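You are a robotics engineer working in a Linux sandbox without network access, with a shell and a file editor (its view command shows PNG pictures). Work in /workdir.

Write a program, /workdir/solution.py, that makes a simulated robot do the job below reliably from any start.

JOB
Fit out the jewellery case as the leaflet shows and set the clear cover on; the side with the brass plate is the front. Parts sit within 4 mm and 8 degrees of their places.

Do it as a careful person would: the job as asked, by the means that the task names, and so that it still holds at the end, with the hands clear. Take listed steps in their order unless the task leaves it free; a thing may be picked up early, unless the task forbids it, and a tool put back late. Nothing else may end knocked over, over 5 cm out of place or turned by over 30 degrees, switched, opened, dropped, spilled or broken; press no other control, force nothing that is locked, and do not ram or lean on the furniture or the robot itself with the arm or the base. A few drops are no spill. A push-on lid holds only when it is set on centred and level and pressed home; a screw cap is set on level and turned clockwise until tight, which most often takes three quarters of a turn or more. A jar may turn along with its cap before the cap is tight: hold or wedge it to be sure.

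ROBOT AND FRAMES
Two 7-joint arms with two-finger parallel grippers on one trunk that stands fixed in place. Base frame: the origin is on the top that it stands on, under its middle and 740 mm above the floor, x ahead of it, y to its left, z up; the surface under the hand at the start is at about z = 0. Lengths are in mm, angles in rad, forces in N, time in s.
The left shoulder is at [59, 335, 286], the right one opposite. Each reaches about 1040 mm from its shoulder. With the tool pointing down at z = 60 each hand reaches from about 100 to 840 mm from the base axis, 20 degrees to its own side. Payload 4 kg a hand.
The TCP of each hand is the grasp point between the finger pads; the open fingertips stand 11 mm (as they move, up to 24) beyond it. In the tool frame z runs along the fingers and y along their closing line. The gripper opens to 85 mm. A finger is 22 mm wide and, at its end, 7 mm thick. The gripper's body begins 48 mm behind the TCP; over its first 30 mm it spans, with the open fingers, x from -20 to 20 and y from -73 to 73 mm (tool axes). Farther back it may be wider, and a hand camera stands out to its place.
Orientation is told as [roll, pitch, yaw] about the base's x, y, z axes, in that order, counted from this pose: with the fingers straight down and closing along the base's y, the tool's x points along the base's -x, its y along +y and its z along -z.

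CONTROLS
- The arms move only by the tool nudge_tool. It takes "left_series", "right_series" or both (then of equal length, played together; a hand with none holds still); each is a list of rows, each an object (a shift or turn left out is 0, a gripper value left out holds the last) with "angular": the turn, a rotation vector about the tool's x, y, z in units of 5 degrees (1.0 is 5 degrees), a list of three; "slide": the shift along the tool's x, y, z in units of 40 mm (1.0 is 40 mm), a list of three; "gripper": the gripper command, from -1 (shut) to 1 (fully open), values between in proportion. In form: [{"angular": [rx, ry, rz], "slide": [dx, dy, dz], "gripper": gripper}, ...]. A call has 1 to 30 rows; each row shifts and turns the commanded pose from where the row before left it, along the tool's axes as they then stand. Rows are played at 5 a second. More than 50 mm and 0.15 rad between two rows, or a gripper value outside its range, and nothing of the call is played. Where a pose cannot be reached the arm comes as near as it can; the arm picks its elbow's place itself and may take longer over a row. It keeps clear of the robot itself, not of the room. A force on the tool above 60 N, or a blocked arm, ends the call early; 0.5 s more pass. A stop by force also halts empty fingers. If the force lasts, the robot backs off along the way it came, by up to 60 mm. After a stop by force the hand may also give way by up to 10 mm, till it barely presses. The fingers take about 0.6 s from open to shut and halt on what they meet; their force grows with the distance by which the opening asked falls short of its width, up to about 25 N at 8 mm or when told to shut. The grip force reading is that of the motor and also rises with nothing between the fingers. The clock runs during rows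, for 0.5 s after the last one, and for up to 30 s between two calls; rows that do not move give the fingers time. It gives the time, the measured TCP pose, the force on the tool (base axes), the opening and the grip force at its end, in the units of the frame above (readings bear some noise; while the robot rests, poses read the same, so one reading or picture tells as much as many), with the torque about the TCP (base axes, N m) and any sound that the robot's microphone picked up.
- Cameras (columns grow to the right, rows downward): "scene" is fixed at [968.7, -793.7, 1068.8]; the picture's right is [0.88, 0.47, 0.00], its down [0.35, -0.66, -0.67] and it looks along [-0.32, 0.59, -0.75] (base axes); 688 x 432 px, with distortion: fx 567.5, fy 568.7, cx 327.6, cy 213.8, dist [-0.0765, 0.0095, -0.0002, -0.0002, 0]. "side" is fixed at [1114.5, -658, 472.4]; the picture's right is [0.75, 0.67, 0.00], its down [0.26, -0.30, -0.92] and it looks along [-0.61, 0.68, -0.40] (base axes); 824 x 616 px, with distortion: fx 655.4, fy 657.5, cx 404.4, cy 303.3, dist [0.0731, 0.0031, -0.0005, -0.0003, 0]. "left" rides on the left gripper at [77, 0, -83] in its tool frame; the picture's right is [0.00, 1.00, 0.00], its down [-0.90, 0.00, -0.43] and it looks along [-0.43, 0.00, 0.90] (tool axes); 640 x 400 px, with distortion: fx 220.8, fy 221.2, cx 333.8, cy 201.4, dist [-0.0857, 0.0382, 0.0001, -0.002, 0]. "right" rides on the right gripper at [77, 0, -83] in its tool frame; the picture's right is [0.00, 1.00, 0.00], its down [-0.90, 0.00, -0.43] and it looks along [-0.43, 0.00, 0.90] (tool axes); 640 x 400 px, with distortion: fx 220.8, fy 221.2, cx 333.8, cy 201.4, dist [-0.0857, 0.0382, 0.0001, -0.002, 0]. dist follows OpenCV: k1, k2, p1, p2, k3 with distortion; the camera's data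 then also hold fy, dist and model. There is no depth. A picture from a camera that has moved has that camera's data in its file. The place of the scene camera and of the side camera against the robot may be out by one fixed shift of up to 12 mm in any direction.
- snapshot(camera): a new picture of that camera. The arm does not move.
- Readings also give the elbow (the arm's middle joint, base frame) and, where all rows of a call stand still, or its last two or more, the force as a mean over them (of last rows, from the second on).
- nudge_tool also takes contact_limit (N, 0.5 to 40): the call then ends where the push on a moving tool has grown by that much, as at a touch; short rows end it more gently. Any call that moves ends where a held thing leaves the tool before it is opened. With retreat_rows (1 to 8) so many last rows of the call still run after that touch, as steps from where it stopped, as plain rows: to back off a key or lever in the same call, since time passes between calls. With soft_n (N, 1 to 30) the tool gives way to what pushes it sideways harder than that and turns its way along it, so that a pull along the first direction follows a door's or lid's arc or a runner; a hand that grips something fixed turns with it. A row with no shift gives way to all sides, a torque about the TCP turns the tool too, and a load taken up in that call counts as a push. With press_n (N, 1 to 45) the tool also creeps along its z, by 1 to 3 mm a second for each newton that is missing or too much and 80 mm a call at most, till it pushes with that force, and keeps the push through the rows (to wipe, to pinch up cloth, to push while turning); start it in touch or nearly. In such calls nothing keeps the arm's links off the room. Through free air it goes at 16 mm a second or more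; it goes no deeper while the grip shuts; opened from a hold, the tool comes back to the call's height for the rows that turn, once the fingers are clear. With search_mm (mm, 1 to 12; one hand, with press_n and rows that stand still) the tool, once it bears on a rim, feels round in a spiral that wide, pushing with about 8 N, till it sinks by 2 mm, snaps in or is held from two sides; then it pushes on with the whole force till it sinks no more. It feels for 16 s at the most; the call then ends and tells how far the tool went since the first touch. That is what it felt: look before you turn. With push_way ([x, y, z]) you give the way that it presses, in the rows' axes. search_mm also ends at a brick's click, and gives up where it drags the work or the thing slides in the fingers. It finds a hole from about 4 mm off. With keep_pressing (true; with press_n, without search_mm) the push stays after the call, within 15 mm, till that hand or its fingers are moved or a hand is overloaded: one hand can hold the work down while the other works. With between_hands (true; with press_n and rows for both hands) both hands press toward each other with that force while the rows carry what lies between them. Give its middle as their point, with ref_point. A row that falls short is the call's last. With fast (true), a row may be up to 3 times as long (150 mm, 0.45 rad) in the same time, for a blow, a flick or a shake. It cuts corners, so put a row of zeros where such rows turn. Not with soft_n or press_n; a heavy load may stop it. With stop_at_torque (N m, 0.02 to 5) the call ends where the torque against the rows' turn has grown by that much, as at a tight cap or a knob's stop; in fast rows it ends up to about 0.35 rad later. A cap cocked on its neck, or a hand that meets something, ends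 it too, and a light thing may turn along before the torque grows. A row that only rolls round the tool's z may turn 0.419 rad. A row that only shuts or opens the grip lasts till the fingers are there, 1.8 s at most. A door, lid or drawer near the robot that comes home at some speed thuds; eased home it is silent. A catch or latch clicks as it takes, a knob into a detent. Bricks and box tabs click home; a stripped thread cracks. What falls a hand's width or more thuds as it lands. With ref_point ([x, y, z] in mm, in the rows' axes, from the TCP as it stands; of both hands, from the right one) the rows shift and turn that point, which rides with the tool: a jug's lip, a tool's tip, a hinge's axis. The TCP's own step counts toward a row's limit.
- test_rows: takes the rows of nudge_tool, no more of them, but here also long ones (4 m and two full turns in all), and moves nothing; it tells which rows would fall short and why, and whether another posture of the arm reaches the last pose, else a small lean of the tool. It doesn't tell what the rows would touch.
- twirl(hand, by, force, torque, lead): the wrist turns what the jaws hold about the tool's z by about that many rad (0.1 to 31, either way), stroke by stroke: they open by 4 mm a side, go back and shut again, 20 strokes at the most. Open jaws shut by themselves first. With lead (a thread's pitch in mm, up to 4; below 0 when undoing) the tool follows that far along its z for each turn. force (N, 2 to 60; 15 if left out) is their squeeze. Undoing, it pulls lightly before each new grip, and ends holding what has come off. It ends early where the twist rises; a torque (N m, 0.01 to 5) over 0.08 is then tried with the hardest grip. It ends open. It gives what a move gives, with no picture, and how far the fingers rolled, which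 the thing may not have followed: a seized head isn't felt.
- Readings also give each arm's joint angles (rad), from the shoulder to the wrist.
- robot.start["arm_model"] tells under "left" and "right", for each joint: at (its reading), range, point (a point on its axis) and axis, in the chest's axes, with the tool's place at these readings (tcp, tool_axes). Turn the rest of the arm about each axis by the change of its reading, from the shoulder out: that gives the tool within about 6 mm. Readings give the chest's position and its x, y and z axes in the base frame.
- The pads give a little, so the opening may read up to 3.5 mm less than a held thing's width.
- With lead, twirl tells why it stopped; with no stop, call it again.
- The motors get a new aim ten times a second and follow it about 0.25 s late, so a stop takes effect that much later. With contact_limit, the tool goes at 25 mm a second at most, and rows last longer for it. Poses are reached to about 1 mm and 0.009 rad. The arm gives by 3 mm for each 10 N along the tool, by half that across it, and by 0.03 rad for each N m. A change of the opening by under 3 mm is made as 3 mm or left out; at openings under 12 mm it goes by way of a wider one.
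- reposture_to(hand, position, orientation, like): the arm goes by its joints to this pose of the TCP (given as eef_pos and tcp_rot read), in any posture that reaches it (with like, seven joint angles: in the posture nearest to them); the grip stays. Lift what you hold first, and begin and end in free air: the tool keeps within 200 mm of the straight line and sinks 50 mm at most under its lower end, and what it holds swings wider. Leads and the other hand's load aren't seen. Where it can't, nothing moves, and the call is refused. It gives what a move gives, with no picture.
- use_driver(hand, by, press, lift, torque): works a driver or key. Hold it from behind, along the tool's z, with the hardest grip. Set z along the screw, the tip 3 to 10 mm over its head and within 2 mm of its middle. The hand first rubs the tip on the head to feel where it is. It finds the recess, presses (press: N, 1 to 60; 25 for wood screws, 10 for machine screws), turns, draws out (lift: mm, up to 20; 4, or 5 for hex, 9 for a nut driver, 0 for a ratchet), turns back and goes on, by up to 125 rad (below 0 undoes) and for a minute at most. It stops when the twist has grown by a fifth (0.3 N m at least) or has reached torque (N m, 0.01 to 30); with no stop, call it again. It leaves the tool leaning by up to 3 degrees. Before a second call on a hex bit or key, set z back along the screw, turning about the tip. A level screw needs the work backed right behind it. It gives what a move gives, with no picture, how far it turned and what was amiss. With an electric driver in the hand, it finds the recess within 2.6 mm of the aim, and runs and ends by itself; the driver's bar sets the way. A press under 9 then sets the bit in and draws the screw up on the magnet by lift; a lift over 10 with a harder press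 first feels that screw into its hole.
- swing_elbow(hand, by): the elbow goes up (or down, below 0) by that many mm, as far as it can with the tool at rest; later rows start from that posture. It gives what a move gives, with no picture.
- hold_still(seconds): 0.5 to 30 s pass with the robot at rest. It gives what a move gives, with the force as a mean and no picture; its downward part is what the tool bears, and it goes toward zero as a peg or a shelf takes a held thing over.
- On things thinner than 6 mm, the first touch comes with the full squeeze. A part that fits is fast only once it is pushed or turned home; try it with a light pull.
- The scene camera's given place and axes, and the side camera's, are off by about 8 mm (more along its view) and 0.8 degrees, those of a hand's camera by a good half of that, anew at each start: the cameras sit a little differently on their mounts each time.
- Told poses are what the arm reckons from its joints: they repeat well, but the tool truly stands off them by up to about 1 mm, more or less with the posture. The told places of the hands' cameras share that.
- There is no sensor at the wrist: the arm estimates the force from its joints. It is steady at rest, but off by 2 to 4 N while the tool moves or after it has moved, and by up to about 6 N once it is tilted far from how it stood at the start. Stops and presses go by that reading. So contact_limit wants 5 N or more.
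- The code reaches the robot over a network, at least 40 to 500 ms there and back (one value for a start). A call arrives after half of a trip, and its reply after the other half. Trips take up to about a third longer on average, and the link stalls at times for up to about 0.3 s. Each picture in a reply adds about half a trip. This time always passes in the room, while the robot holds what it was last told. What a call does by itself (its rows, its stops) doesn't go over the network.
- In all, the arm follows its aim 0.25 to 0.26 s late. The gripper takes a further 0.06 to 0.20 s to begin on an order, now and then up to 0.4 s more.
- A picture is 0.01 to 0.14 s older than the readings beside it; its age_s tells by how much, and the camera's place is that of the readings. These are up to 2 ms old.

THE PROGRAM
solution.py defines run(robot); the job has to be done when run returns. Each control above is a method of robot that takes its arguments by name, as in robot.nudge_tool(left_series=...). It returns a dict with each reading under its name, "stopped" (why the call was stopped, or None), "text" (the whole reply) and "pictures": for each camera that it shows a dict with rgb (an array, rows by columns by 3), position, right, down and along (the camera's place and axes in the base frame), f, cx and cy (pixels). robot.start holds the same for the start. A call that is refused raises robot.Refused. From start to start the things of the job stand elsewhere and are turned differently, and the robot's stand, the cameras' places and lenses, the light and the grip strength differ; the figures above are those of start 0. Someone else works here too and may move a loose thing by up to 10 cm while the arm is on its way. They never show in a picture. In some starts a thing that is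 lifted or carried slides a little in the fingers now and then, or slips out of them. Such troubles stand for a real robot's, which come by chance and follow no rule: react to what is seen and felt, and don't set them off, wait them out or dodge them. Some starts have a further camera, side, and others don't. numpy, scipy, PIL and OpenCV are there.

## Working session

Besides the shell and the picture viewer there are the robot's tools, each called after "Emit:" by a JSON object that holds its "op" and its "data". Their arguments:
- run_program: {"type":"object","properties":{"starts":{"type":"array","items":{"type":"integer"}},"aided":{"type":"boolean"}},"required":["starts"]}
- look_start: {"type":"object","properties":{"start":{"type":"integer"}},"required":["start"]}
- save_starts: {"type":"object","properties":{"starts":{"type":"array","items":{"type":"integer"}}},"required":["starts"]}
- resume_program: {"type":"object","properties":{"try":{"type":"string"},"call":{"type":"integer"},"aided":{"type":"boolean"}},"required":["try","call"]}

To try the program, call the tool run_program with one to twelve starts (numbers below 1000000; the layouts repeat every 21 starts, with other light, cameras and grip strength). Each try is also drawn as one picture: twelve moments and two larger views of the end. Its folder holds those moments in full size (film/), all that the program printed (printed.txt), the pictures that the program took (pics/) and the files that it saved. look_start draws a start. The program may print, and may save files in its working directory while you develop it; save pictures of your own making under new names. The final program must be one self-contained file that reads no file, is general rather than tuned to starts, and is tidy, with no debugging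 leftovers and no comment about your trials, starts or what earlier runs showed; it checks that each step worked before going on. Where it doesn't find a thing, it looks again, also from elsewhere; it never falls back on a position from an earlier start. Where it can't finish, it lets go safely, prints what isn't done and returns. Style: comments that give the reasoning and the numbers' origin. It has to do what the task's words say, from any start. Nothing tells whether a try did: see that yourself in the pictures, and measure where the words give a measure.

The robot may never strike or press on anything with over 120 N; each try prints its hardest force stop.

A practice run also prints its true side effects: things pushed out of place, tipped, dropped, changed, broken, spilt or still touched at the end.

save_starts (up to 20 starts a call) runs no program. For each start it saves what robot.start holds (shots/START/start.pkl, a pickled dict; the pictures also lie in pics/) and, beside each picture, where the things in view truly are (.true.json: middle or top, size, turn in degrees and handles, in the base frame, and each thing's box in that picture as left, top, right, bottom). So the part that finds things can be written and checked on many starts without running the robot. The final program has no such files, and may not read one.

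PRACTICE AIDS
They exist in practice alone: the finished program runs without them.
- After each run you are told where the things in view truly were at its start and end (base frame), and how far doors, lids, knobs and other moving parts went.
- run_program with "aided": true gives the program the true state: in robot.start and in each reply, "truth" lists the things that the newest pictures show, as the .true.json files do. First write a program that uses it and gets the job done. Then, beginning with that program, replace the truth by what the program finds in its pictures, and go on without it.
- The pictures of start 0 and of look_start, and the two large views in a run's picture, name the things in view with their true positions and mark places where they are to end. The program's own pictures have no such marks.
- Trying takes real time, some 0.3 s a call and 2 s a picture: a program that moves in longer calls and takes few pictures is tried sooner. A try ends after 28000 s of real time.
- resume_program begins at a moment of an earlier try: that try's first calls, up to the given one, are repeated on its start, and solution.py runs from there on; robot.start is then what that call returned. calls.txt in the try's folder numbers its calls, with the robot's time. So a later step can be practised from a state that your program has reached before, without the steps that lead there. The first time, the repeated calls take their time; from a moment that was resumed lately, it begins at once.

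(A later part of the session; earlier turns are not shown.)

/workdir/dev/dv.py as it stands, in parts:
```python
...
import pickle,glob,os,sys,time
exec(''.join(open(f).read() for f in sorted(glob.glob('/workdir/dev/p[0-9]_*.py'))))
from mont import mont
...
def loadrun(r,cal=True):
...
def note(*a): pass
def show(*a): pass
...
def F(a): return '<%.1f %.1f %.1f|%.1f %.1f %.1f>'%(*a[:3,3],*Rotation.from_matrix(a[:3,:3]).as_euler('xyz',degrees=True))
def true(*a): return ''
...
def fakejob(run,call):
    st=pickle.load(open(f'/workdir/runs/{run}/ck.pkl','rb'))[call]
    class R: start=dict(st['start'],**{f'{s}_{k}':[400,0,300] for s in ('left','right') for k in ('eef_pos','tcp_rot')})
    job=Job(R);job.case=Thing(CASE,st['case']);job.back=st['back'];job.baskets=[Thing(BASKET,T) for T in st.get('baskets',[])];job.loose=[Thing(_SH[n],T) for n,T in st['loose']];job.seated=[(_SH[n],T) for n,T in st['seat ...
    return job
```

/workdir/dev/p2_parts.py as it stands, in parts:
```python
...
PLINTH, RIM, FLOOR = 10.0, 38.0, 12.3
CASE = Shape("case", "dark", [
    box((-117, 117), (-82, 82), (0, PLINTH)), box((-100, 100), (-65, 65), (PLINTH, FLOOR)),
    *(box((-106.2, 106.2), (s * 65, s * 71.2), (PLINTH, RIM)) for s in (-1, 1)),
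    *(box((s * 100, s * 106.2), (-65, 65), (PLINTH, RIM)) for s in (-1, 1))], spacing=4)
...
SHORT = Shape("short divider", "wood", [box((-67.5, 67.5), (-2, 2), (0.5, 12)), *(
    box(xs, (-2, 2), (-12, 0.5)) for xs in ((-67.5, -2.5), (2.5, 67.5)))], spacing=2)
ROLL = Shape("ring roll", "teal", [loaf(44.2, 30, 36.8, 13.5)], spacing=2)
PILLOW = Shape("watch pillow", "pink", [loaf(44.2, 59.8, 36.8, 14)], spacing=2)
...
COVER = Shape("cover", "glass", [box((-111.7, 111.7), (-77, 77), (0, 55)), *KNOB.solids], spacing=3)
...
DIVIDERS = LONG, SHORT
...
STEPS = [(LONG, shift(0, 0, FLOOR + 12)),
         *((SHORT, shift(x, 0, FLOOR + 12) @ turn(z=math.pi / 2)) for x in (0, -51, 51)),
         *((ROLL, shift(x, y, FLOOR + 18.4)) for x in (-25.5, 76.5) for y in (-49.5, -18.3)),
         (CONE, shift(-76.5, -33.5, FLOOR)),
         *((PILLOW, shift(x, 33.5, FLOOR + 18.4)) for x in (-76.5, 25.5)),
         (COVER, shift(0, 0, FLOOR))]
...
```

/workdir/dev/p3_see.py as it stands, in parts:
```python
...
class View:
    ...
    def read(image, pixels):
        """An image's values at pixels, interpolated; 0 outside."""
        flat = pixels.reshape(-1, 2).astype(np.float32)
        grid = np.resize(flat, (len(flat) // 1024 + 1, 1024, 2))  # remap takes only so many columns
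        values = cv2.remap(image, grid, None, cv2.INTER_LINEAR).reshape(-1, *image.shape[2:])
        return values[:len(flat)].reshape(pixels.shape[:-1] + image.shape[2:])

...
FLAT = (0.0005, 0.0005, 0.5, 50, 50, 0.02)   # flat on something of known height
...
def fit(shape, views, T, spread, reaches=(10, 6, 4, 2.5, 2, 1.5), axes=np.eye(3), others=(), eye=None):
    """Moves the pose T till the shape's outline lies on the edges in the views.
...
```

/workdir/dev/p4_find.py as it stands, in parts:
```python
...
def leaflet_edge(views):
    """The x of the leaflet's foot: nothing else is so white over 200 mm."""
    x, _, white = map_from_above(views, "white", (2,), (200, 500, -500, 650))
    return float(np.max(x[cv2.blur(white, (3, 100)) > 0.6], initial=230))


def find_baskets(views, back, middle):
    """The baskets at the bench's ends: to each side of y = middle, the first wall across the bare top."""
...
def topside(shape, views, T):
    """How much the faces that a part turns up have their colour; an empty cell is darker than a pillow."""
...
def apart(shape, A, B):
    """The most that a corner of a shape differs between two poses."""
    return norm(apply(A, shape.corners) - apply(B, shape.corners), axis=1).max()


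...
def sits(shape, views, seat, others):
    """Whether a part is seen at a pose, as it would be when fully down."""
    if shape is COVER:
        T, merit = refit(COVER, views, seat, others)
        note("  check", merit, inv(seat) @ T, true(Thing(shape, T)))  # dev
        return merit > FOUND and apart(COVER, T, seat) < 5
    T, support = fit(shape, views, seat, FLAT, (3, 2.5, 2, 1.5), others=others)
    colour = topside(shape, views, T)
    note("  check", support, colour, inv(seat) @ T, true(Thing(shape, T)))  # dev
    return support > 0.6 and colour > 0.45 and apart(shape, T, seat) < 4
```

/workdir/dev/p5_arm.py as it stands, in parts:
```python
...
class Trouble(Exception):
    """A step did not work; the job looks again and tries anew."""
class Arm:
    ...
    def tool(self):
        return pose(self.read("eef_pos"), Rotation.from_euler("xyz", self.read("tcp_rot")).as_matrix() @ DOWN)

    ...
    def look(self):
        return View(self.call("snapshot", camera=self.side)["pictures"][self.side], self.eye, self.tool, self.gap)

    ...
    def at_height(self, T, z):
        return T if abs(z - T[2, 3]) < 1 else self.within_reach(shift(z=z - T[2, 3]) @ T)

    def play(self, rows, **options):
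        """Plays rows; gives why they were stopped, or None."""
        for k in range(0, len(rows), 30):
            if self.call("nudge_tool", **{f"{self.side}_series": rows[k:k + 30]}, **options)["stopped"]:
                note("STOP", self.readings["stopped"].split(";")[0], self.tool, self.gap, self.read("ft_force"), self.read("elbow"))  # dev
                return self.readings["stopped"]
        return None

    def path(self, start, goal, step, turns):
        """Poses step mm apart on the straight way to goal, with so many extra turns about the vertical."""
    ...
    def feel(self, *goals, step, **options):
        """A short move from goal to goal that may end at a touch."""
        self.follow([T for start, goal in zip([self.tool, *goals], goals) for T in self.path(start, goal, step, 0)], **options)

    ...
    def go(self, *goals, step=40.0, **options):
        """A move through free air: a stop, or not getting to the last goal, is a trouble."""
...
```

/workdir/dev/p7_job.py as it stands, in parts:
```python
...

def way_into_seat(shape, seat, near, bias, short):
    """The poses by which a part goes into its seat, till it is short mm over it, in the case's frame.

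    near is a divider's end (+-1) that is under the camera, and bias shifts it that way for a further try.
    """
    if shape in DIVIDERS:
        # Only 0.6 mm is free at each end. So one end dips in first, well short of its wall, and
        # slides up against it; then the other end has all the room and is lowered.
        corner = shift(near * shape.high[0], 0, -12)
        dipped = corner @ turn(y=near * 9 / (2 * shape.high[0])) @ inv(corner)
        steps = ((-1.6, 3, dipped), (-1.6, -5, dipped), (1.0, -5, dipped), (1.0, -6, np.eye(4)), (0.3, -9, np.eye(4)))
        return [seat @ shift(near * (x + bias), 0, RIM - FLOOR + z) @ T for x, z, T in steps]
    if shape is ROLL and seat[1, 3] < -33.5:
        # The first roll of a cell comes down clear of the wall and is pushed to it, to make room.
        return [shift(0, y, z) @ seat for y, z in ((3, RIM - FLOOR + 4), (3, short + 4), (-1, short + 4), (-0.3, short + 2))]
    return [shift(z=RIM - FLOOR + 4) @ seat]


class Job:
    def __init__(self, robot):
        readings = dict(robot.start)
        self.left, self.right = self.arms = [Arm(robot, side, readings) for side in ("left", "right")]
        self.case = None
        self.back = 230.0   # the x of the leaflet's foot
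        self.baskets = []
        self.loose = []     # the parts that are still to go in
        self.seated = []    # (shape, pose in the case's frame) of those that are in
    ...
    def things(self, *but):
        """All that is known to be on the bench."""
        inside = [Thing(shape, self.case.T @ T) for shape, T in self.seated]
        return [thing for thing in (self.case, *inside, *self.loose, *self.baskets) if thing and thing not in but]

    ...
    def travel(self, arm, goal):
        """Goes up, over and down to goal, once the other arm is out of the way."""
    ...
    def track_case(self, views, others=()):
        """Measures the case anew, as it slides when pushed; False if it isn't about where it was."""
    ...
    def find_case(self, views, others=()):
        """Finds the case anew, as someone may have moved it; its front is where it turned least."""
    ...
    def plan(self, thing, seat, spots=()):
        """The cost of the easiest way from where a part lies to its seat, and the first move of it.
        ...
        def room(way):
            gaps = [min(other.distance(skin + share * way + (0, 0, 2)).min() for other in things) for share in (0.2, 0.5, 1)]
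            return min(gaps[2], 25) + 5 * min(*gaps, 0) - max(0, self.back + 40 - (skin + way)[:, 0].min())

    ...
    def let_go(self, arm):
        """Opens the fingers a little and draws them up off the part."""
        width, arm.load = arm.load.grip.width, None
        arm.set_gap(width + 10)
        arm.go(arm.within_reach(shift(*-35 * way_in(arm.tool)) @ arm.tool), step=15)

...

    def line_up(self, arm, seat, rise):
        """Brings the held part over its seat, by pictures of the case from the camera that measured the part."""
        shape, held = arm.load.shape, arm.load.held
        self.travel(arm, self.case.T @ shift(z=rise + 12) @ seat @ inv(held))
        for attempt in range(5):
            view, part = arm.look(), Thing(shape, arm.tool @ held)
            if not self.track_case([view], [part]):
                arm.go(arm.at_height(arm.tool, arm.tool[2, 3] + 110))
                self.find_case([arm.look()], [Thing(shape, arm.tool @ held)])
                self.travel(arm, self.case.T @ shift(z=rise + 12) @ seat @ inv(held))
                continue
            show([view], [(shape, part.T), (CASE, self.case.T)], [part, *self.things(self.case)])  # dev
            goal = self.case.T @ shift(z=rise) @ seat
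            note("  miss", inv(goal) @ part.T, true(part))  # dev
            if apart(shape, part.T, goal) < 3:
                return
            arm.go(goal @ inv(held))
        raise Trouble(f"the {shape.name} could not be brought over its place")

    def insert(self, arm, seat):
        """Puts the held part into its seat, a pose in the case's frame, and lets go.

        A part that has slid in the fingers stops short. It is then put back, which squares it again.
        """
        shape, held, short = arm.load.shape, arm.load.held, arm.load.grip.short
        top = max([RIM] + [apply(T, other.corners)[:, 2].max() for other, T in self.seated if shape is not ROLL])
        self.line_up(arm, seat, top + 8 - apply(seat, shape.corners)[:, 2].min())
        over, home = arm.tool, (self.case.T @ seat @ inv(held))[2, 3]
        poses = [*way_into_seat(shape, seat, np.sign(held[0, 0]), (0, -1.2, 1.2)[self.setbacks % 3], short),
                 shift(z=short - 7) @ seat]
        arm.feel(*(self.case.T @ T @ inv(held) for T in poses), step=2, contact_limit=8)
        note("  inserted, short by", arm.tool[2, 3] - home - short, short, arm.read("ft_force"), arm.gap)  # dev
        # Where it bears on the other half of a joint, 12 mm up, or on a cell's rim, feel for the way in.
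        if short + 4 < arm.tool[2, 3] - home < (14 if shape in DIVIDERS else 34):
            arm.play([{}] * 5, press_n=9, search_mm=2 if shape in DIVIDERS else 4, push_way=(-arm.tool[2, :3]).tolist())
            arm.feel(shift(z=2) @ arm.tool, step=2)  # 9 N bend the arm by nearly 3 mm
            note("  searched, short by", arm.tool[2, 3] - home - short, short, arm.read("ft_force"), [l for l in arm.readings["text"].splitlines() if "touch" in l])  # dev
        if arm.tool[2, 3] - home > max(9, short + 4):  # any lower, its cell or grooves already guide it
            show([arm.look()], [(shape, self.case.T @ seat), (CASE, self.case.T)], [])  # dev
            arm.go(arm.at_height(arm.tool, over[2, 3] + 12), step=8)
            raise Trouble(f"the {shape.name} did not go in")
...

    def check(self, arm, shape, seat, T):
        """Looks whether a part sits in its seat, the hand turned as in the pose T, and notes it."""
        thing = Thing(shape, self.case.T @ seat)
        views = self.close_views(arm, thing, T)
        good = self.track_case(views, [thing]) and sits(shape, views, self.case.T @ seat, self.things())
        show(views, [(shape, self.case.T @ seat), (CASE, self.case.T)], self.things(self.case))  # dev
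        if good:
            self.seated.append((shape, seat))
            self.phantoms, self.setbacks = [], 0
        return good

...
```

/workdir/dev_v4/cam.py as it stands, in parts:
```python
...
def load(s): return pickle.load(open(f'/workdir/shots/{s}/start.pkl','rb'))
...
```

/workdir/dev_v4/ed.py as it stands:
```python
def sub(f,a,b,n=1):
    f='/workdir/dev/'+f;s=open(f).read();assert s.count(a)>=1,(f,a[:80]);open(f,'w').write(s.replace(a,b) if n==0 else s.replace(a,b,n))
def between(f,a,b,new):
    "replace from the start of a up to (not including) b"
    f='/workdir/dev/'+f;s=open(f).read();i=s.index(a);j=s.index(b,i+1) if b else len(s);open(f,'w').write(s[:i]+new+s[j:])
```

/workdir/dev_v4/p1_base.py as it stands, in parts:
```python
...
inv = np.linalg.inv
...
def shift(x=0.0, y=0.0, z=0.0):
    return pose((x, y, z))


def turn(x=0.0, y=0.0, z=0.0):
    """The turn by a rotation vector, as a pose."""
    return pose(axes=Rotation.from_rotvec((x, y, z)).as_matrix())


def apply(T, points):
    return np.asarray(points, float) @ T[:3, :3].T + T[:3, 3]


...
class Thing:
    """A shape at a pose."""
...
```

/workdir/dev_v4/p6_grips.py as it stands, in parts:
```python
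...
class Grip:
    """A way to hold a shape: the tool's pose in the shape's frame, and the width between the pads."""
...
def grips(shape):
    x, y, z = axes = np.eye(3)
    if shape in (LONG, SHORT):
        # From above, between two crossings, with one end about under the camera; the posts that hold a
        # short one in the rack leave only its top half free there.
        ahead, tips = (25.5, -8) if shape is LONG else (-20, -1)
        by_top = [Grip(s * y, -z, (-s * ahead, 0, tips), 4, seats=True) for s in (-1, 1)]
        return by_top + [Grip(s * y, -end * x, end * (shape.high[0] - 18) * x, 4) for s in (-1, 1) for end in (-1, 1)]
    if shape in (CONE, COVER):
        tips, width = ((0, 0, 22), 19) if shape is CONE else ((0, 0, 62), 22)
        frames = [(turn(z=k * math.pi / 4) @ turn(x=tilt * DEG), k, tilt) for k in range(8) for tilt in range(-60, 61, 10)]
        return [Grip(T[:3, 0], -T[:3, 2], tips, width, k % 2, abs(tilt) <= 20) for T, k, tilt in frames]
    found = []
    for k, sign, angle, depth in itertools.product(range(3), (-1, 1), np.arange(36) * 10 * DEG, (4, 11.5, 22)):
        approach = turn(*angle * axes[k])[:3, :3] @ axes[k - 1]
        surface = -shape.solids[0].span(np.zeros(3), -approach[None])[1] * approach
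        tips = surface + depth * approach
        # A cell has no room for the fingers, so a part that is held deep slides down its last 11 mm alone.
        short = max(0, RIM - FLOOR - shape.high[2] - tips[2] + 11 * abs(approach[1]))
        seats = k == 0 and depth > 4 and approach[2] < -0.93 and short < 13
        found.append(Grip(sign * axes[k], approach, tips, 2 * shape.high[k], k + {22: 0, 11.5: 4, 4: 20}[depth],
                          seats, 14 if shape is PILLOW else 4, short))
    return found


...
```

```bash
cd /workdir/dev; cat > /tmp/e2.py <<'E'
import sys; sys.path.insert(0,'/workdir/dev')
from ed import *
between('p4_find.py','    T, support = fit(shape, views, seat, FLAT, (3','    colour = topside(shape, views, T)','''    T, support = max((fit(shape, views, seat, FLAT, (9, 6, 4, 2.5, 2, 1.5)[first:], others=others) for first in (3, 0)),
                     key=lambda result: result[1])
''')
sub('p4_find.py','colour > 0.45 and apart(shape, T, seat) < 4','colour > 0.45 and apart(shape, T, seat) < 3.5')
sub('p6_grips.py','''        found.append(Grip(sign * axes[k], approach, tips, 2 * shape.high[k], k + {22: 0, 11.5: 4, 4: 20}[depth],
                          seats, 14 if shape is PILLOW else 4, short))''','''        # A roll may then bounce off its wall; a pillow fills its cell, and turns easily in a shallow grip.
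        cost = k + {4: 20, 11.5: 4 * (shape is PILLOW), 22: 4 * (shape is ROLL)}[depth]
        found.append(Grip(sign * axes[k], approach, tips, 2 * shape.high[k], cost, seats, 14 if shape is PILLOW else 4, short))''')
between('p7_job.py','def way_into_seat','class Job','''# Where to aim, off the measured place, try after try: the steps are about as long as a seat has play.
BIASES = (0, 0), (0, 1), (1, 0), (-1, 0), (0, -1), (1, 1), (-1, 1), (1, -1), (-1, -1)


def way_into_seat(shape, seat, near, bias, short):
    """The poses by which a part goes into its seat, in the case's frame.

    near is a divider's end (+-1) that is under the camera. The way ends 7 mm below where the part
    is expected to stop, which is short mm over its seat.
    """
    rim = RIM - FLOOR
    if shape in DIVIDERS:
        # Only 0.6 mm is free at each end. So one end dips in first, well short of its wall, and
        # slides up against it; then the other end has all the room and is lowered.
        corner = shift(near * shape.high[0], 0, -12)
        dipped, level = corner @ turn(y=near * 9 / (2 * shape.high[0])) @ inv(corner), np.eye(4)
        steps = ((-1.6, rim + 3, dipped), (-1.6, rim - 5, dipped), (1.0, rim - 5, dipped), (1.0, rim - 6, level),
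                 (0.3, rim - 9, level), (0, -7, level))
        return [seat @ shift(near * (x + 1.2 * bias[0]), near * 0.9 * bias[1], z) @ T for x, z, T in steps]
    steps = (0, rim + 8), (0, short - 7)
    if shape is ROLL and seat[1, 3] < -33.5:
        # The first roll of a cell comes down clear of the wall and is pushed to it, to make room.
        steps, bias = ((3, rim + 8), (3, short + 4), (-2, short + 4), (-1.8, short - 7)), (bias[0], 0)
    aside = np.multiply(bias, 2.5 if shape is COVER else 1.2)
    return [shift(aside[0], aside[1] + y, z) @ seat for y, z in steps]


''')
between('p7_job.py','    def line_up(','    def check(','''    def line_up(self, arm, seat, rise):
        """Brings the held part over its seat, by pictures of the case from the camera that measured the part."""
        shape, held = arm.load.shape, arm.load.held
        self.travel(arm, self.case.T @ shift(z=rise + 12) @ seat @ inv(held))
        for attempt in range(5):
            view, part = arm.look(), Thing(shape, arm.tool @ held)
            if not self.track_case([view], [part]):
                arm.go(arm.at_height(arm.tool, arm.tool[2, 3] + 110))
                self.find_case([arm.look()], [Thing(shape, arm.tool @ held)])
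                self.travel(arm, self.case.T @ shift(z=rise + 12) @ seat @ inv(held))
                continue
            if shape in DIVIDERS:  # free of the rack and against the dark lining, its sides show best
                part.T, _ = fit(shape, [view], part.T, (0.001, 0.001, 0.03, 0.02, 2, 0.02), (3, 2, 1.5), arm.tool[:3, :3])
                note("  refit", inv(arm.tool @ held) @ part.T, _)  # dev
            show([view], [(shape, part.T), (CASE, self.case.T)], [part, *self.things(self.case)])  # dev
            goal = self.case.T @ shift(z=rise) @ seat
            note("  miss", inv(goal) @ part.T, true(part))  # dev
            if apart(shape, part.T, goal) < 3:
                return inv(arm.tool) @ part.T
            arm.go(goal @ inv(held))
        raise Trouble(f"the {shape.name} could not be brought over its place")

    def insert(self, arm, seat):
        """Puts the held part into its seat, a pose in the case's frame, and lets go.

        One that meets a rim is lifted and tried a little to the side. A divider turns in the fingers
        at that, so it is put back first, which squares it again.
        """
        shape, short = arm.load.shape, arm.load.grip.short
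        top = max([RIM] + [apply(T, other.corners)[:, 2].max() for other, T in self.seated if shape is not ROLL])
        held = self.line_up(arm, seat, top + 8 - apply(seat, shape.corners)[:, 2].min())
        over, home = arm.tool[2, 3], (self.case.T @ seat @ inv(held))[2, 3]
        for bias in [BIASES[(0, 1, 4, 3, 2)[self.setbacks % 5]]] if shape in DIVIDERS else BIASES:
            way = way_into_seat(shape, seat, np.sign(held[0, 0]), bias, short)
            arm.feel(*(self.case.T @ T @ inv(held) for T in way), step=2, contact_limit=8)
            note("  inserted, short by", arm.tool[2, 3] - home - short, short, bias, arm.read("ft_force"), arm.gap)  # dev
            if shape is SHORT and 4 < arm.tool[2, 3] - home < 14:  # it bears on the other half of the joint, 12 mm up
                arm.play([{}] * 5, press_n=9, search_mm=2, push_way=(-arm.tool[2, :3]).tolist())
                arm.feel(shift(z=2) @ arm.tool, step=2)  # 9 N bend the arm by nearly 3 mm
                note("  searched, short by", arm.tool[2, 3] - home - short, short, arm.read("ft_force"))  # dev
            if arm.tool[2, 3] - home < max(9, short + 4):  # this low, its cell or grooves guide it the rest
                return self.let_go(arm)
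            arm.go(arm.at_height(arm.tool, max(home + RIM - FLOOR + 8, arm.tool[2, 3] + 3)), step=4)
        show([arm.look()], [(shape, self.case.T @ seat), (CASE, self.case.T)], [])  # dev
        arm.go(arm.at_height(arm.tool, over + 12), step=8)
        raise Trouble(f"the {shape.name} did not go in")

''')
sub('p7_job.py','''"""Brings the held part over its seat, by pictures of the case from the camera that measured the part."""''','''"""Brings the held part over its seat, as seen by the camera that measured it; gives its pose in the hand."""''')
E
python3 /tmp/e2.py; cd ..; python3 dev/build.py; cd dev; cat > t43.py <<'E'
from dv import *
for r in '016_start44 016_start48 016_start53 016_start54 019_start59 019_start28 016_start50'.split():
    V,eyes,tr=loadrun(r);V=V[:8];back=leaflet_edge(V)
    d=pickle.load(open(f'/workdir/runs/{r}/data.pkl','rb'));seen={}
    for p in d['pics'][:30]:
        for t in (p.get('truth') or []): seen[t['name']]=t['centre']
    B=find_baskets(V,back,seen['jewellery case'][1]);print(r,[(b.T[:2,3]-seen[n][:2]).round() for b,n in zip(B,('returns basket','orders basket'))])
job=fakejob('019_start59',539);V,_,_=loadrun('019_start59');job.baskets=find_baskets(V[:8],job.back,205)
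for t in job.loose:
    if t.shape is PILLOW: print(F(t.T),job.plan(t,STEPS[9][1])[0],job.plan(t,STEPS[9][1],[np.array([600,430.])])[0])
E
python3 t43.py; grep -B3 "could not be brought" ../runs/019_start53/log.txt | head -5 | cut -c1-150
```

```text
1720 lines
016_start44 [array([2., 1.]), array([1., 0.])]
016_start48 [array([2., 0.]), array([ 2., -0.])]
016_start53 [array([2., 2.]), array([ 1., 12.])]
016_start54 [array([-1., -0.]), array([ 1., -1.])]
019_start59 [array([ 1., -5.]), array([ 2., -0.])]
019_start28 [array([ 1., -3.]), array([ 3., -1.])]
016_start50 [array([ 2., -1.]), array([ 2., -0.])]
<677.1 562.0 24.4|-0.0 -0.0 27.2> 11.87756726964169 11.87756726964169
<504.1 559.2 24.4|0.0 -0.0 74.6> 19.188608155702138 19.188608155702138
488 1236s   case 0.25 <6.4 0.2 -0.0|0.0 0.0 0.1> ERR(-0 7 0|1 tilt 0/0)
488 1236s     pic s088 view 122
490 1244s   find case [0.85 0.36 0.21 0.11 0.02] <-0.2 0.1 -0.3|-0.0 -0.0 0.1> ERR(-0 1 -0|0 tilt 0/0)
491 1252s TROUBLE the ring cone could not be brought over its place
--
```

Emit:
{"op": "run_program", "data": {"starts": [59,28,53,44,26,3,60,61], "aided": true}}

```text
start 59: the program ran to its end; ended at 1016 s after 573 calls; force stops 0; side effects: none; picture: runs/023_start59/film.png
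truly, at the start (base frame, mm): jewellery case middle [549.0, 205.0, 19.0], turned 92.0 degrees; long divider middle [445.0, 465.0, 18.0], turned 90.0 degrees; short divider middle [595.0, 380.0, 18.0], turned 180.0 degrees; short divider middle [595.0, 430.0, 18.0], turned 180.0 degrees; short divider middle [595.0, 480.0, 18.0], turned 180.0 degrees; ring roll middle [705.0, -176.0, 24.0], turned 38.0 degrees; ring roll middle [600.0, -175.0, 25.0], turned 32.0 degrees; ring roll middle [660.0, -54.0, 25.0], turned 90.0 degrees; ring roll middle [650.0, 53.0, 22.0], turned -160.0 degrees; watch pillow middle [677.0, 562.0, 25.0], turned 28.0 degrees; watch pillow middle [504.0, 559.0, 25.0], turned 74.0 degrees; ring cone middle [595.0, -85.0, 30.0], turned 180.0 degrees; case cover middle [482.0, -85.0, 47.0], turned 90.0 degrees; cover board middle [550.0, -85.0, 3.0], turned 90.0 degrees; divider rack middle [550.0, 465.0, 8.0], turned 90.0 degrees; case leaflet middle [279.0, 213.0, 133.0], turned 89.0 degrees
truly, at the end (base frame, mm): jewellery case middle [548.0, 203.0, 19.0], turned 92.0 degrees; long divider middle [548.0, 203.0, 37.0], turned -89.0 degrees; short divider middle [596.0, 379.0, 18.0], turned 180.0 degrees; short divider middle [596.0, 429.0, 18.0], turned 180.0 degrees; short divider middle [596.0, 480.0, 18.0], turned 180.0 degrees; ring roll middle [705.0, -176.0, 24.0], turned 38.0 degrees; ring roll middle [600.0, -175.0, 25.0], turned 32.0 degrees; ring roll middle [660.0, -54.0, 25.0], turned 90.0 degrees; ring roll middle [650.0, 53.0, 22.0], turned -160.0 degrees; watch pillow middle [679.0, 561.0, 25.0], turned 27.0 degrees; watch pillow middle [506.0, 559.0, 25.0], turned 74.0 degrees; ring cone middle [595.0, -85.0, 30.0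], turned 180.0 degrees; case cover middle [482.0, -85.0, 47.0], turned 90.0 degrees; blue jeans middle [369.0, 714.0, 40.0], its own corners (two of the hem, then the upper outer ends) [[500.0, 738.0, 45.0], [394.0, 814.0, 29.0], [290.0, 814.0, 6.0], [343.0, 716.0, 10.0]], the middle of its top edge [285.0, 729.0, 5.0], 22% lying open; purple t-shirt middle [375.0, -344.0, 40.0], its own corners (two of the hem, then the upper outer ends) [[379.0, -264.0, 6.0], [398.0, -339.0, 5.0], [277.0, -360.0, 5.0], [448.0, -284.0, 7.0]], the middle of its top edge [323.0, -434.0, 5.0], 17% lying open; orders basket middle [365.0, 715.0, 43.0], turned 180.0 degrees
the long divider did not go in
the long divider did not go in
the left arm was stopped in row 3 (left hand): the held thing left the tool
the long divider does not sit in its place
the right arm fell short of its goal
the right arm fell short of its goal
there was no room to grip the long divider
the long divider is not where it was
Not in place: long divider, short divider, short divider, short divider, ring roll, ring roll, ring roll, ring roll, ring cone, watch pillow, watch pillow, cover.

start 28: the program ran to its end; ended at 707 s after 545 calls; force stops 0; side effects: case roll1 is still touched; case leaflet is still touched; picture: runs/023_start28/film.png
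truly, at the start (base frame, mm): jewellery case middle [583.0, 185.0, 19.0], turned -89.0 degrees; long divider middle [445.0, 465.0, 18.0], turned 90.0 degrees; short divider middle [595.0, 380.0, 18.0], turned 180.0 degrees; short divider middle [595.0, 430.0, 18.0], turned 180.0 degrees; short divider middle [595.0, 480.0, 18.0], turned 180.0 degrees; ring roll middle [606.0, -180.0, 25.0], turned 6.0 degrees; ring roll middle [743.0, -189.0, 15.0], turned -99.0 degrees; ring roll middle [593.0, 8.0, 25.0], turned 87.0 degrees; ring roll middle [675.0, -35.0, 25.0], turned 106.0 degrees; watch pillow middle [683.0, 562.0, 25.0], turned 100.0 degrees; watch pillow middle [550.0, 550.0, 25.0], turned 90.0 degrees; ring cone middle [595.0, -85.0, 30.0], turned 180.0 degrees; case cover middle [482.0, -85.0, 47.0], turned 90.0 degrees; divider rack middle [550.0, 465.0, 8.0], turned 90.0 degrees; purple t-shirt middle [375.0, -344.0, 40.0], its own corners (two of the hem, then the upper outer ends) [[379.0, -264.0, 6.0], [398.0, -339.0, 5.0], [277.0, -360.0, 5.0], [448.0, -284.0, 7.0]], the middle of its top edge [323.0, -434.0, 5.0], 17% lying open; returns basket middle [365.0, -335.0, 43.0], turned 180.0 degrees
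truly, at the end (base frame, mm): jewellery case middle [584.0, 185.0, 19.0], turned -89.0 degrees; long divider middle [585.0, 184.0, 24.0], turned -89.0 degrees; short divider middle [585.0, 133.0, 24.0], turned -179.0 degrees; short divider middle [584.0, 184.0, 24.0], turned -179.0 degrees; short divider middle [584.0, 236.0, 24.0], turned -179.0 degrees; ring roll middle [536.0, 107.0, 31.0], turned -89.0 degrees; ring roll middle [639.0, -99.0, 99.0], turned 23.0 degrees; ring roll middle [534.0, 209.0, 31.0], turned 91.0 degrees; ring roll middle [567.0, 209.0, 31.0], turned 91.0 degrees; watch pillow middle [684.0, 561.0, 25.0], turned 99.0 degrees; watch pillow middle [551.0, 549.0, 25.0], turned 90.0 degrees; ring cone middle [595.0, -85.0, 30.0], turned 180.0 degrees; case cover middle [482.0, -85.0, 47.0], turned 90.0 degrees; cover board middle [550.0, -85.0, 3.0], turned 90.0 degrees; purple t-shirt middle [375.0, -344.0, 40.0], its own corners (two of the hem, then the upper outer ends) [[379.0, -264.0, 6.0], [398.0, -339.0, 5.0], [277.0, -360.0, 5.0], [448.0, -284.0, 7.0]], the middle of its top edge [323.0, -434.0, 5.0], 17% lying open; returns basket middle [365.0, -335.0, 43.0], turned 180.0 degrees
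the left arm fell short of its goal
the left arm fell short of its goal
the left arm fell short of its goal
the left arm fell short of its goal
the left arm fell short of its goal
the left arm fell short of its goal
the left arm fell short of its goal
the left arm fell short of its goal
the left arm fell short of its goal
the left arm fell short of its goal
the left arm fell short of its goal
Not in place: ring roll, ring cone, watch pillow, watch pillow, cover.

start 53: the program ran to its end; ended at 861 s after 564 calls; force stops 0; side effects: none; picture: runs/023_start53/film.png
truly, at the start (base frame, mm): jewellery case middle [525.0, -9.0, 19.0], turned 90.0 degrees; long divider middle [345.0, 265.0, 18.0], turned 90.0 degrees; short divider middle [495.0, 180.0, 18.0], turned 180.0 degrees; short divider middle [495.0, 230.0, 18.0], turned 180.0 degrees; short divider middle [495.0, 280.0, 18.0], turned 180.0 degrees; ring roll middle [603.0, -420.0, 21.0], turned 93.0 degrees; ring roll middle [533.0, -367.0, 25.0], turned 44.0 degrees; ring roll middle [568.0, -243.0, 25.0], turned 91.0 degrees; ring roll middle [511.0, -182.0, 25.0], turned -30.0 degrees; watch pillow middle [510.0, 356.0, 25.0], turned -24.0 degrees; watch pillow middle [404.0, 341.0, 25.0], turned -76.0 degrees; ring cone middle [503.0, -274.0, 30.0], turned -179.0 degrees; case cover middle [390.0, -276.0, 47.0], turned 91.0 degrees; divider rack middle [450.0, 265.0, 8.0], turned 90.0 degrees; cover board middle [458.0, -275.0, 3.0], turned 91.0 degrees; case leaflet middle [168.0, -12.0, 133.0], turned 93.0 degrees
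truly, at the end (base frame, mm): jewellery case middle [526.0, -13.0, 19.0], turned 90.0 degrees; long divider middle [526.0, -13.0, 24.0], turned 90.0 degrees; short divider middle [526.0, 38.0, 24.0], turned -180.0 degrees; short divider middle [527.0, -64.0, 24.0], turned -180.0 degrees; short divider middle [526.0, -13.0, 24.0], turned -179.0 degrees; ring roll middle [544.0, 64.0, 31.0], turned 91.0 degrees; ring roll middle [575.0, 64.0, 31.0], turned 91.0 degrees; ring roll middle [576.0, -38.0, 31.0], turned 90.0 degrees; ring roll middle [545.0, -39.0, 31.0], turned -90.0 degrees; watch pillow middle [494.0, -89.0, 31.0], turned -90.0 degrees; watch pillow middle [494.0, 13.0, 31.0], turned -90.0 degrees; ring cone middle [559.0, -88.0, 36.0], turned -90.0 degrees; case cover middle [526.0, -13.0, 53.0], turned 91.0 degrees; purple t-shirt middle [275.0, -544.0, 40.0], its own corners (two of the hem, then the upper outer ends) [[279.0, -464.0, 6.0], [298.0, -539.0, 5.0], [177.0, -560.0, 5.0], [348.0, -484.0, 7.0]], the middle of its top edge [223.0, -634.0, 5.0], 17% lying open; blue jeans middle [269.0, 514.0, 40.0], its own corners (two of the hem, then the upper outer ends) [[400.0, 538.0, 45.0], [294.0, 614.0, 29.0], [190.0, 614.0, 6.0], [243.0, 516.0, 10.0]], the middle of its top edge [185.0, 529.0, 5.0], 23% lying open; returns basket middle [265.0, -535.0, 43.0], turned 180.0 degrees
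the left arm was stopped in row 2 (left hand): the held thing left the tool
The case is fitted out and covered.

start 44: the program ran to its end; ended at 1448 s after 848 calls; force stops 0; side effects: none; picture: runs/023_start44/film.png
truly, at the start (base frame, mm): jewellery case middle [530.0, 8.0, 19.0], turned -179.0 degrees; long divider middle [344.0, 251.0, 18.0], turned 89.0 degrees; short divider middle [492.0, 163.0, 18.0], turned 179.0 degrees; short divider middle [493.0, 213.0, 18.0], turned 179.0 degrees; short divider middle [494.0, 263.0, 18.0], turned 179.0 degrees; ring roll middle [515.0, -391.0, 25.0], turned -163.0 degrees; ring roll middle [607.0, -348.0, 23.0], turned -160.0 degrees; ring roll middle [560.0, -254.0, 25.0], turned 90.0 degrees; ring roll middle [541.0, -170.0, 25.0], turned -119.0 degrees; watch pillow middle [533.0, 319.0, 25.0], turned 38.0 degrees; watch pillow middle [451.0, 334.0, 25.0], turned 89.0 degrees; ring cone middle [495.0, -285.0, 30.0], turned 180.0 degrees; case cover middle [382.0, -285.0, 47.0], turned 90.0 degrees; divider rack middle [449.0, 249.0, 8.0], turned 89.0 degrees; cover board middle [450.0, -285.0, 3.0], turned 90.0 degrees; case leaflet middle [177.0, 18.0, 133.0], turned 92.0 degrees
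truly, at the end (base frame, mm): jewellery case middle [539.0, 7.0, 19.0], turned -178.0 degrees; long divider middle [539.0, 7.0, 24.0], turned 2.0 degrees; short divider middle [488.0, 5.0, 24.0], turned 92.0 degrees; short divider middle [590.0, 9.0, 24.0], turned 92.0 degrees; short divider middle [539.0, 7.0, 24.0], turned 92.0 degrees; ring roll middle [460.0, 54.0, 31.0], turned -178.0 degrees; ring roll middle [462.0, 23.0, 31.0], turned 3.0 degrees; ring roll middle [563.0, 58.0, 31.0], turned -178.0 degrees; ring roll middle [564.0, 27.0, 31.0], turned 2.0 degrees; watch pillow middle [618.0, -25.0, 31.0], turned 2.0 degrees; watch pillow middle [515.0, -26.0, 31.0], turned 2.0 degrees; ring cone middle [615.0, 43.0, 36.0], turned -178.0 degrees; case cover middle [540.0, 8.0, 53.0], turned -178.0 degrees; purple t-shirt middle [275.0, -544.0, 40.0], its own corners (two of the hem, then the upper outer ends) [[279.0, -464.0, 6.0], [298.0, -539.0, 5.0], [177.0, -560.0, 5.0], [348.0, -483.0, 7.0]], the middle of its top edge [223.0, -634.0, 5.0], 17% lying open; blue jeans middle [269.0, 515.0, 40.0], its own corners (two of the hem, then the upper outer ends) [[400.0, 538.0, 45.0], [294.0, 614.0, 29.0], [190.0, 614.0, 6.0], [243.0, 516.0, 10.0]], the middle of its top edge [185.0, 529.0, 5.0], 22% lying open; returns basket middle [265.0, -535.0, 43.0], turned 180.0 degrees
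the right arm was stopped in row 2 (right hand): the held thing left the tool
the right arm was stopped in row 1 (right hand): the held thing left the tool
the right arm was stopped in row 8 (right hand): the held thing left the tool
The case is fitted out and covered.

start 26: the program ran to its end; ended at 1094 s after 746 calls; force stops 0; side effects: none; picture: runs/023_start26/film.png
truly, at the start (base frame, mm): jewellery case middle [556.0, 192.0, 19.0], turned 96.0 degrees; long divider middle [445.0, 465.0, 18.0], turned 90.0 degrees; short divider middle [595.0, 380.0, 18.0], turned 180.0 degrees; short divider middle [595.0, 430.0, 18.0], turned 180.0 degrees; short divider middle [595.0, 480.0, 18.0], turned 180.0 degrees; ring roll middle [634.0, -195.0, 25.0], turned 126.0 degrees; ring roll middle [708.0, -200.0, 23.0], turned 37.0 degrees; ring roll middle [668.0, -31.0, 25.0], turned -175.0 degrees; ring roll middle [596.0, -22.0, 25.0], turned 4.0 degrees; watch pillow middle [677.0, 553.0, 25.0], turned -46.0 degrees; watch pillow middle [529.0, 554.0, 25.0], turned -43.0 degrees; ring cone middle [595.0, -85.0, 30.0], turned 180.0 degrees; case cover middle [482.0, -85.0, 47.0], turned 90.0 degrees; case leaflet middle [280.0, 228.0, 133.0], turned 91.0 degrees; divider rack middle [550.0, 465.0, 8.0], turned 90.0 degrees; cover board middle [550.0, -85.0, 3.0], turned 90.0 degrees
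truly, at the end (base frame, mm): jewellery case middle [558.0, 187.0, 19.0], turned 96.0 degrees; long divider middle [558.0, 187.0, 24.0], turned -84.0 degrees; short divider middle [558.0, 187.0, 24.0], turned -174.0 degrees; short divider middle [563.0, 137.0, 24.0], turned -174.0 degrees; short divider middle [553.0, 238.0, 24.0], turned -174.0 degrees; ring roll middle [579.0, 163.0, 31.0], turned 95.0 degrees; ring roll middle [569.0, 264.0, 31.0], turned 96.0 degrees; ring roll middle [610.0, 168.0, 31.0], turned -84.0 degrees; ring roll middle [599.0, 268.0, 31.0], turned -84.0 degrees; watch pillow middle [532.0, 108.0, 31.0], turned -84.0 degrees; watch pillow middle [521.0, 210.0, 31.0], turned -84.0 degrees; ring cone middle [600.0, 115.0, 36.0], turned -84.0 degrees; case cover middle [557.0, 188.0, 53.0], turned 96.0 degrees; blue jeans middle [369.0, 714.0, 40.0], its own corners (two of the hem, then the upper outer ends) [[500.0, 738.0, 45.0], [394.0, 814.0, 29.0], [290.0, 814.0, 6.0], [343.0, 716.0, 10.0]], the middle of its top edge [285.0, 729.0, 5.0], 22% lying open; purple t-shirt middle [375.0, -344.0, 40.0], its own corners (two of the hem, then the upper outer ends) [[379.0, -264.0, 6.0], [398.0, -339.0, 5.0], [277.0, -360.0, 5.0], [448.0, -284.0, 7.0]], the middle of its top edge [323.0, -434.0, 5.0], 17% lying open; orders basket middle [365.0, 715.0, 43.0], turned 180.0 degrees
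the long divider does not sit in its place
the ring roll did not go in
The case is fitted out and covered.

start 3: the program ran to its end; ended at 828 s after 532 calls; force stops 0; side effects: case roll1 is still touched; case leaflet is still touched; picture: runs/023_start3/film.png
truly, at the start (base frame, mm): jewellery case middle [544.0, 178.0, 19.0], turned -84.0 degrees; long divider middle [445.0, 465.0, 18.0], turned 90.0 degrees; short divider middle [595.0, 380.0, 18.0], turned 180.0 degrees; short divider middle [595.0, 430.0, 18.0], turned 180.0 degrees; short divider middle [595.0, 480.0, 18.0], turned 180.0 degrees; ring roll middle [605.0, -183.0, 25.0], turned -82.0 degrees; ring roll middle [734.0, -128.0, 15.0], turned 72.0 degrees; ring roll middle [681.0, -48.0, 25.0], turned -97.0 degrees; ring roll middle [678.0, 24.0, 25.0], turned -75.0 degrees; watch pillow middle [630.0, 533.0, 25.0], turned -56.0 degrees; watch pillow middle [550.0, 550.0, 25.0], turned 90.0 degrees; ring cone middle [595.0, -85.0, 30.0], turned 180.0 degrees; case cover middle [482.0, -85.0, 47.0], turned 90.0 degrees; cover board middle [550.0, -85.0, 3.0], turned 90.0 degrees; divider rack middle [550.0, 465.0, 8.0], turned 90.0 degrees; case leaflet middle [284.0, 238.0, 133.0], turned 91.0 degrees
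truly, at the end (base frame, mm): jewellery case middle [544.0, 177.0, 19.0], turned -84.0 degrees; long divider middle [544.0, 177.0, 24.0], turned -84.0 degrees; short divider middle [545.0, 177.0, 24.0], turned -173.0 degrees; short divider middle [539.0, 228.0, 24.0], turned -174.0 degrees; short divider middle [550.0, 127.0, 24.0], turned -174.0 degrees; ring roll middle [492.0, 197.0, 31.0], turned -84.0 degrees; ring roll middle [639.0, -106.0, 107.0], turned -159.0 degrees; ring roll middle [503.0, 97.0, 31.0], turned -84.0 degrees; ring roll middle [524.0, 201.0, 31.0], turned -84.0 degrees; watch pillow middle [630.0, 530.0, 25.0], turned -56.0 degrees; watch pillow middle [550.0, 548.0, 25.0], turned 90.0 degrees; ring cone middle [595.0, -85.0, 30.0], turned 180.0 degrees; case cover middle [482.0, -85.0, 47.0], turned 90.0 degrees; cover board middle [550.0, -85.0, 3.0], turned 90.0 degrees; purple t-shirt middle [375.0, -344.0, 40.0], its own corners (two of the hem, then the upper outer ends) [[379.0, -264.0, 6.0], [398.0, -339.0, 5.0], [277.0, -360.0, 5.0], [448.0, -284.0, 7.0]], the middle of its top edge [323.0, -434.0, 5.0], 17% lying open; returns basket middle [365.0, -335.0, 43.0], turned 180.0 degrees
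truly, parts that move: pink card box right back ear turns from 90 (shut) to 0 (open) degrees: 0 at the start, 0 to 0 on the way, 0 at the end; pink card box right side turns from 90 (shut) to 0 (open) degrees: 0 at the start, 0 to 0 on the way, 0 at the end; pink card box right front ear turns from 90 (shut) to 0 (open) degrees: -0 at the start, -0 to -0 on the way, -0 at the end
the left arm fell short of its goal
the left arm was stopped in row 4 (left hand): the arm was blocked (upper arm on something outside)
the left arm fell short of its goal
the left arm fell short of its goal
the left arm fell short of its goal
the left arm fell short of its goal
the left arm fell short of its goal
the left arm fell short of its goal
the left arm fell short of its goal
the left arm fell short of its goal
the left arm fell short of its goal
Not in place: ring roll, ring cone, watch pillow, watch pillow, cover.

start 60: the program ran to its end; ended at 1104 s after 757 calls; force stops 0; side effects: none; picture: runs/023_start60/film.png
truly, at the start (base frame, mm): jewellery case middle [472.0, -50.0, 19.0], turned 89.0 degrees; long divider middle [345.0, 215.0, 18.0], turned 90.0 degrees; short divider middle [495.0, 130.0, 18.0], turned 180.0 degrees; short divider middle [495.0, 180.0, 18.0], turned 180.0 degrees; short divider middle [495.0, 230.0, 18.0], turned 180.0 degrees; ring roll middle [587.0, -421.0, 25.0], turned 90.0 degrees; ring roll middle [525.0, -324.0, 25.0], turned 62.0 degrees; ring roll middle [586.0, -297.0, 25.0], turned 90.0 degrees; ring roll middle [540.0, -225.0, 25.0], turned -135.0 degrees; watch pillow middle [550.0, 300.0, 25.0], turned 90.0 degrees; watch pillow middle [402.0, 284.0, 25.0], turned -138.0 degrees; ring cone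 middle [526.0, -394.0, 30.0], turned 1.0 degrees; case cover middle [408.0, -329.0, 47.0], turned 90.0 degrees; divider rack middle [450.0, 215.0, 8.0], turned 90.0 degrees; cover board middle [476.0, -329.0, 3.0], turned 90.0 degrees; case leaflet middle [167.0, 13.0, 133.0], turned 89.0 degrees
truly, at the end (base frame, mm): jewellery case middle [474.0, -50.0, 19.0], turned 89.0 degrees; long divider middle [474.0, -50.0, 24.0], turned 89.0 degrees; short divider middle [475.0, 2.0, 24.0], turned 179.0 degrees; short divider middle [473.0, -100.0, 24.0], turned 179.0 degrees; short divider middle [474.0, -49.0, 24.0], turned 179.0 degrees; ring roll middle [492.0, -74.0, 31.0], turned 89.0 degrees; ring roll middle [525.0, 26.0, 31.0], turned 89.0 degrees; ring roll middle [523.0, -75.0, 31.0], turned 89.0 degrees; ring roll middle [495.0, 27.0, 31.0], turned -91.0 degrees; watch pillow middle [439.0, -126.0, 31.0], turned 89.0 degrees; watch pillow middle [442.0, -22.0, 31.0], turned -91.0 degrees; ring cone middle [507.0, -125.0, 36.0], turned 89.0 degrees; case cover middle [474.0, -48.0, 53.0], turned 89.0 degrees; purple t-shirt middle [275.0, -594.0, 40.0], its own corners (two of the hem, then the upper outer ends) [[279.0, -514.0, 6.0], [298.0, -589.0, 5.0], [176.0, -610.0, 5.0], [348.0, -534.0, 7.0]], the middle of its top edge [223.0, -684.0, 5.0], 17% lying open; blue jeans middle [269.0, 464.0, 40.0], its own corners (two of the hem, then the upper outer ends) [[400.0, 488.0, 45.0], [294.0, 564.0, 29.0], [190.0, 564.0, 6.0], [243.0, 466.0, 10.0]], the middle of its top edge [185.0, 479.0, 5.0], 22% lying open; returns basket middle [265.0, -585.0, 43.0], turned 180.0 degrees
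the ring cone did not go in
the ring cone did not go in
the ring cone did not go in
The case is fitted out and covered.

start 61: the program ran to its end; ended at 1033 s after 571 calls; force stops 0; side effects: none; picture: runs/023_start61/film.png
truly, at the start (base frame, mm): jewellery case middle [496.0, -9.0, 19.0], turned 85.0 degrees; long divider middle [445.0, 265.0, 18.0], turned 90.0 degrees; short divider middle [595.0, 180.0, 18.0], turned 180.0 degrees; short divider middle [595.0, 230.0, 18.0], turned 180.0 degrees; short divider middle [595.0, 280.0, 18.0], turned 180.0 degrees; ring roll middle [642.0, -394.0, 25.0], turned -167.0 degrees; ring roll middle [665.0, -302.0, 25.0], turned 98.0 degrees; ring roll middle [688.0, -237.0, 25.0], turned -53.0 degrees; ring roll middle [660.0, -148.0, 23.0], turned 46.0 degrees; watch pillow middle [650.0, 350.0, 25.0], turned 90.0 degrees; watch pillow middle [550.0, 350.0, 25.0], turned 90.0 degrees; ring cone middle [595.0, -285.0, 30.0], turned 180.0 degrees; case cover middle [482.0, -285.0, 47.0], turned 90.0 degrees; case leaflet middle [272.0, -45.0, 133.0], turned 87.0 degrees; divider rack middle [550.0, 265.0, 8.0], turned 90.0 degrees; cover board middle [550.0, -285.0, 3.0], turned 90.0 degrees
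truly, at the end (base frame, mm): jewellery case middle [496.0, -9.0, 19.0], turned 85.0 degrees; long divider middle [481.0, 147.0, 8.0], turned 168.0 degrees; short divider middle [597.0, 180.0, 18.0], turned 180.0 degrees; short divider middle [595.0, 230.0, 18.0], turned -180.0 degrees; short divider middle [595.0, 280.0, 18.0], turned -180.0 degrees; ring roll middle [642.0, -394.0, 25.0], turned -167.0 degrees; ring roll middle [665.0, -302.0, 25.0], turned 98.0 degrees; ring roll middle [688.0, -237.0, 25.0], turned -53.0 degrees; ring roll middle [660.0, -148.0, 23.0], turned 46.0 degrees; watch pillow middle [649.0, 350.0, 25.0], turned 90.0 degrees; watch pillow middle [550.0, 349.0, 25.0], turned 90.0 degrees; ring cone middle [595.0, -285.0, 30.0], turned 180.0 degrees; case cover middle [482.0, -285.0, 47.0], turned 90.0 degrees; purple t-shirt middle [375.0, -544.0, 40.0], its own corners (two of the hem, then the upper outer ends) [[379.0, -464.0, 6.0], [398.0, -539.0, 5.0], [277.0, -560.0, 5.0], [448.0, -484.0, 7.0]], the middle of its top edge [323.0, -634.0, 5.0], 17% lying open; blue jeans middle [369.0, 514.0, 40.0], its own corners (two of the hem, then the upper outer ends) [[500.0, 538.0, 45.0], [394.0, 614.0, 29.0], [290.0, 614.0, 6.0], [343.0, 516.0, 10.0]], the middle of its top edge [285.0, 529.0, 5.0], 22% lying open; returns basket middle [365.0, -535.0, 43.0], turned 180.0 degrees
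the left arm fell short of its goal
the left arm fell short of its goal
the left arm fell short of its goal
the left arm fell short of its goal
the left arm fell short of its goal
the right arm was stopped in row 2 (right hand): the held thing left the tool
the long divider is not where it was
the left arm was stopped in row 9 (left hand): the held thing left the tool
Not in place: long divider, short divider, short divider, short divider, ring roll, ring roll, ring roll, ring roll, ring cone, watch pillow, watch pillow, cover.
```

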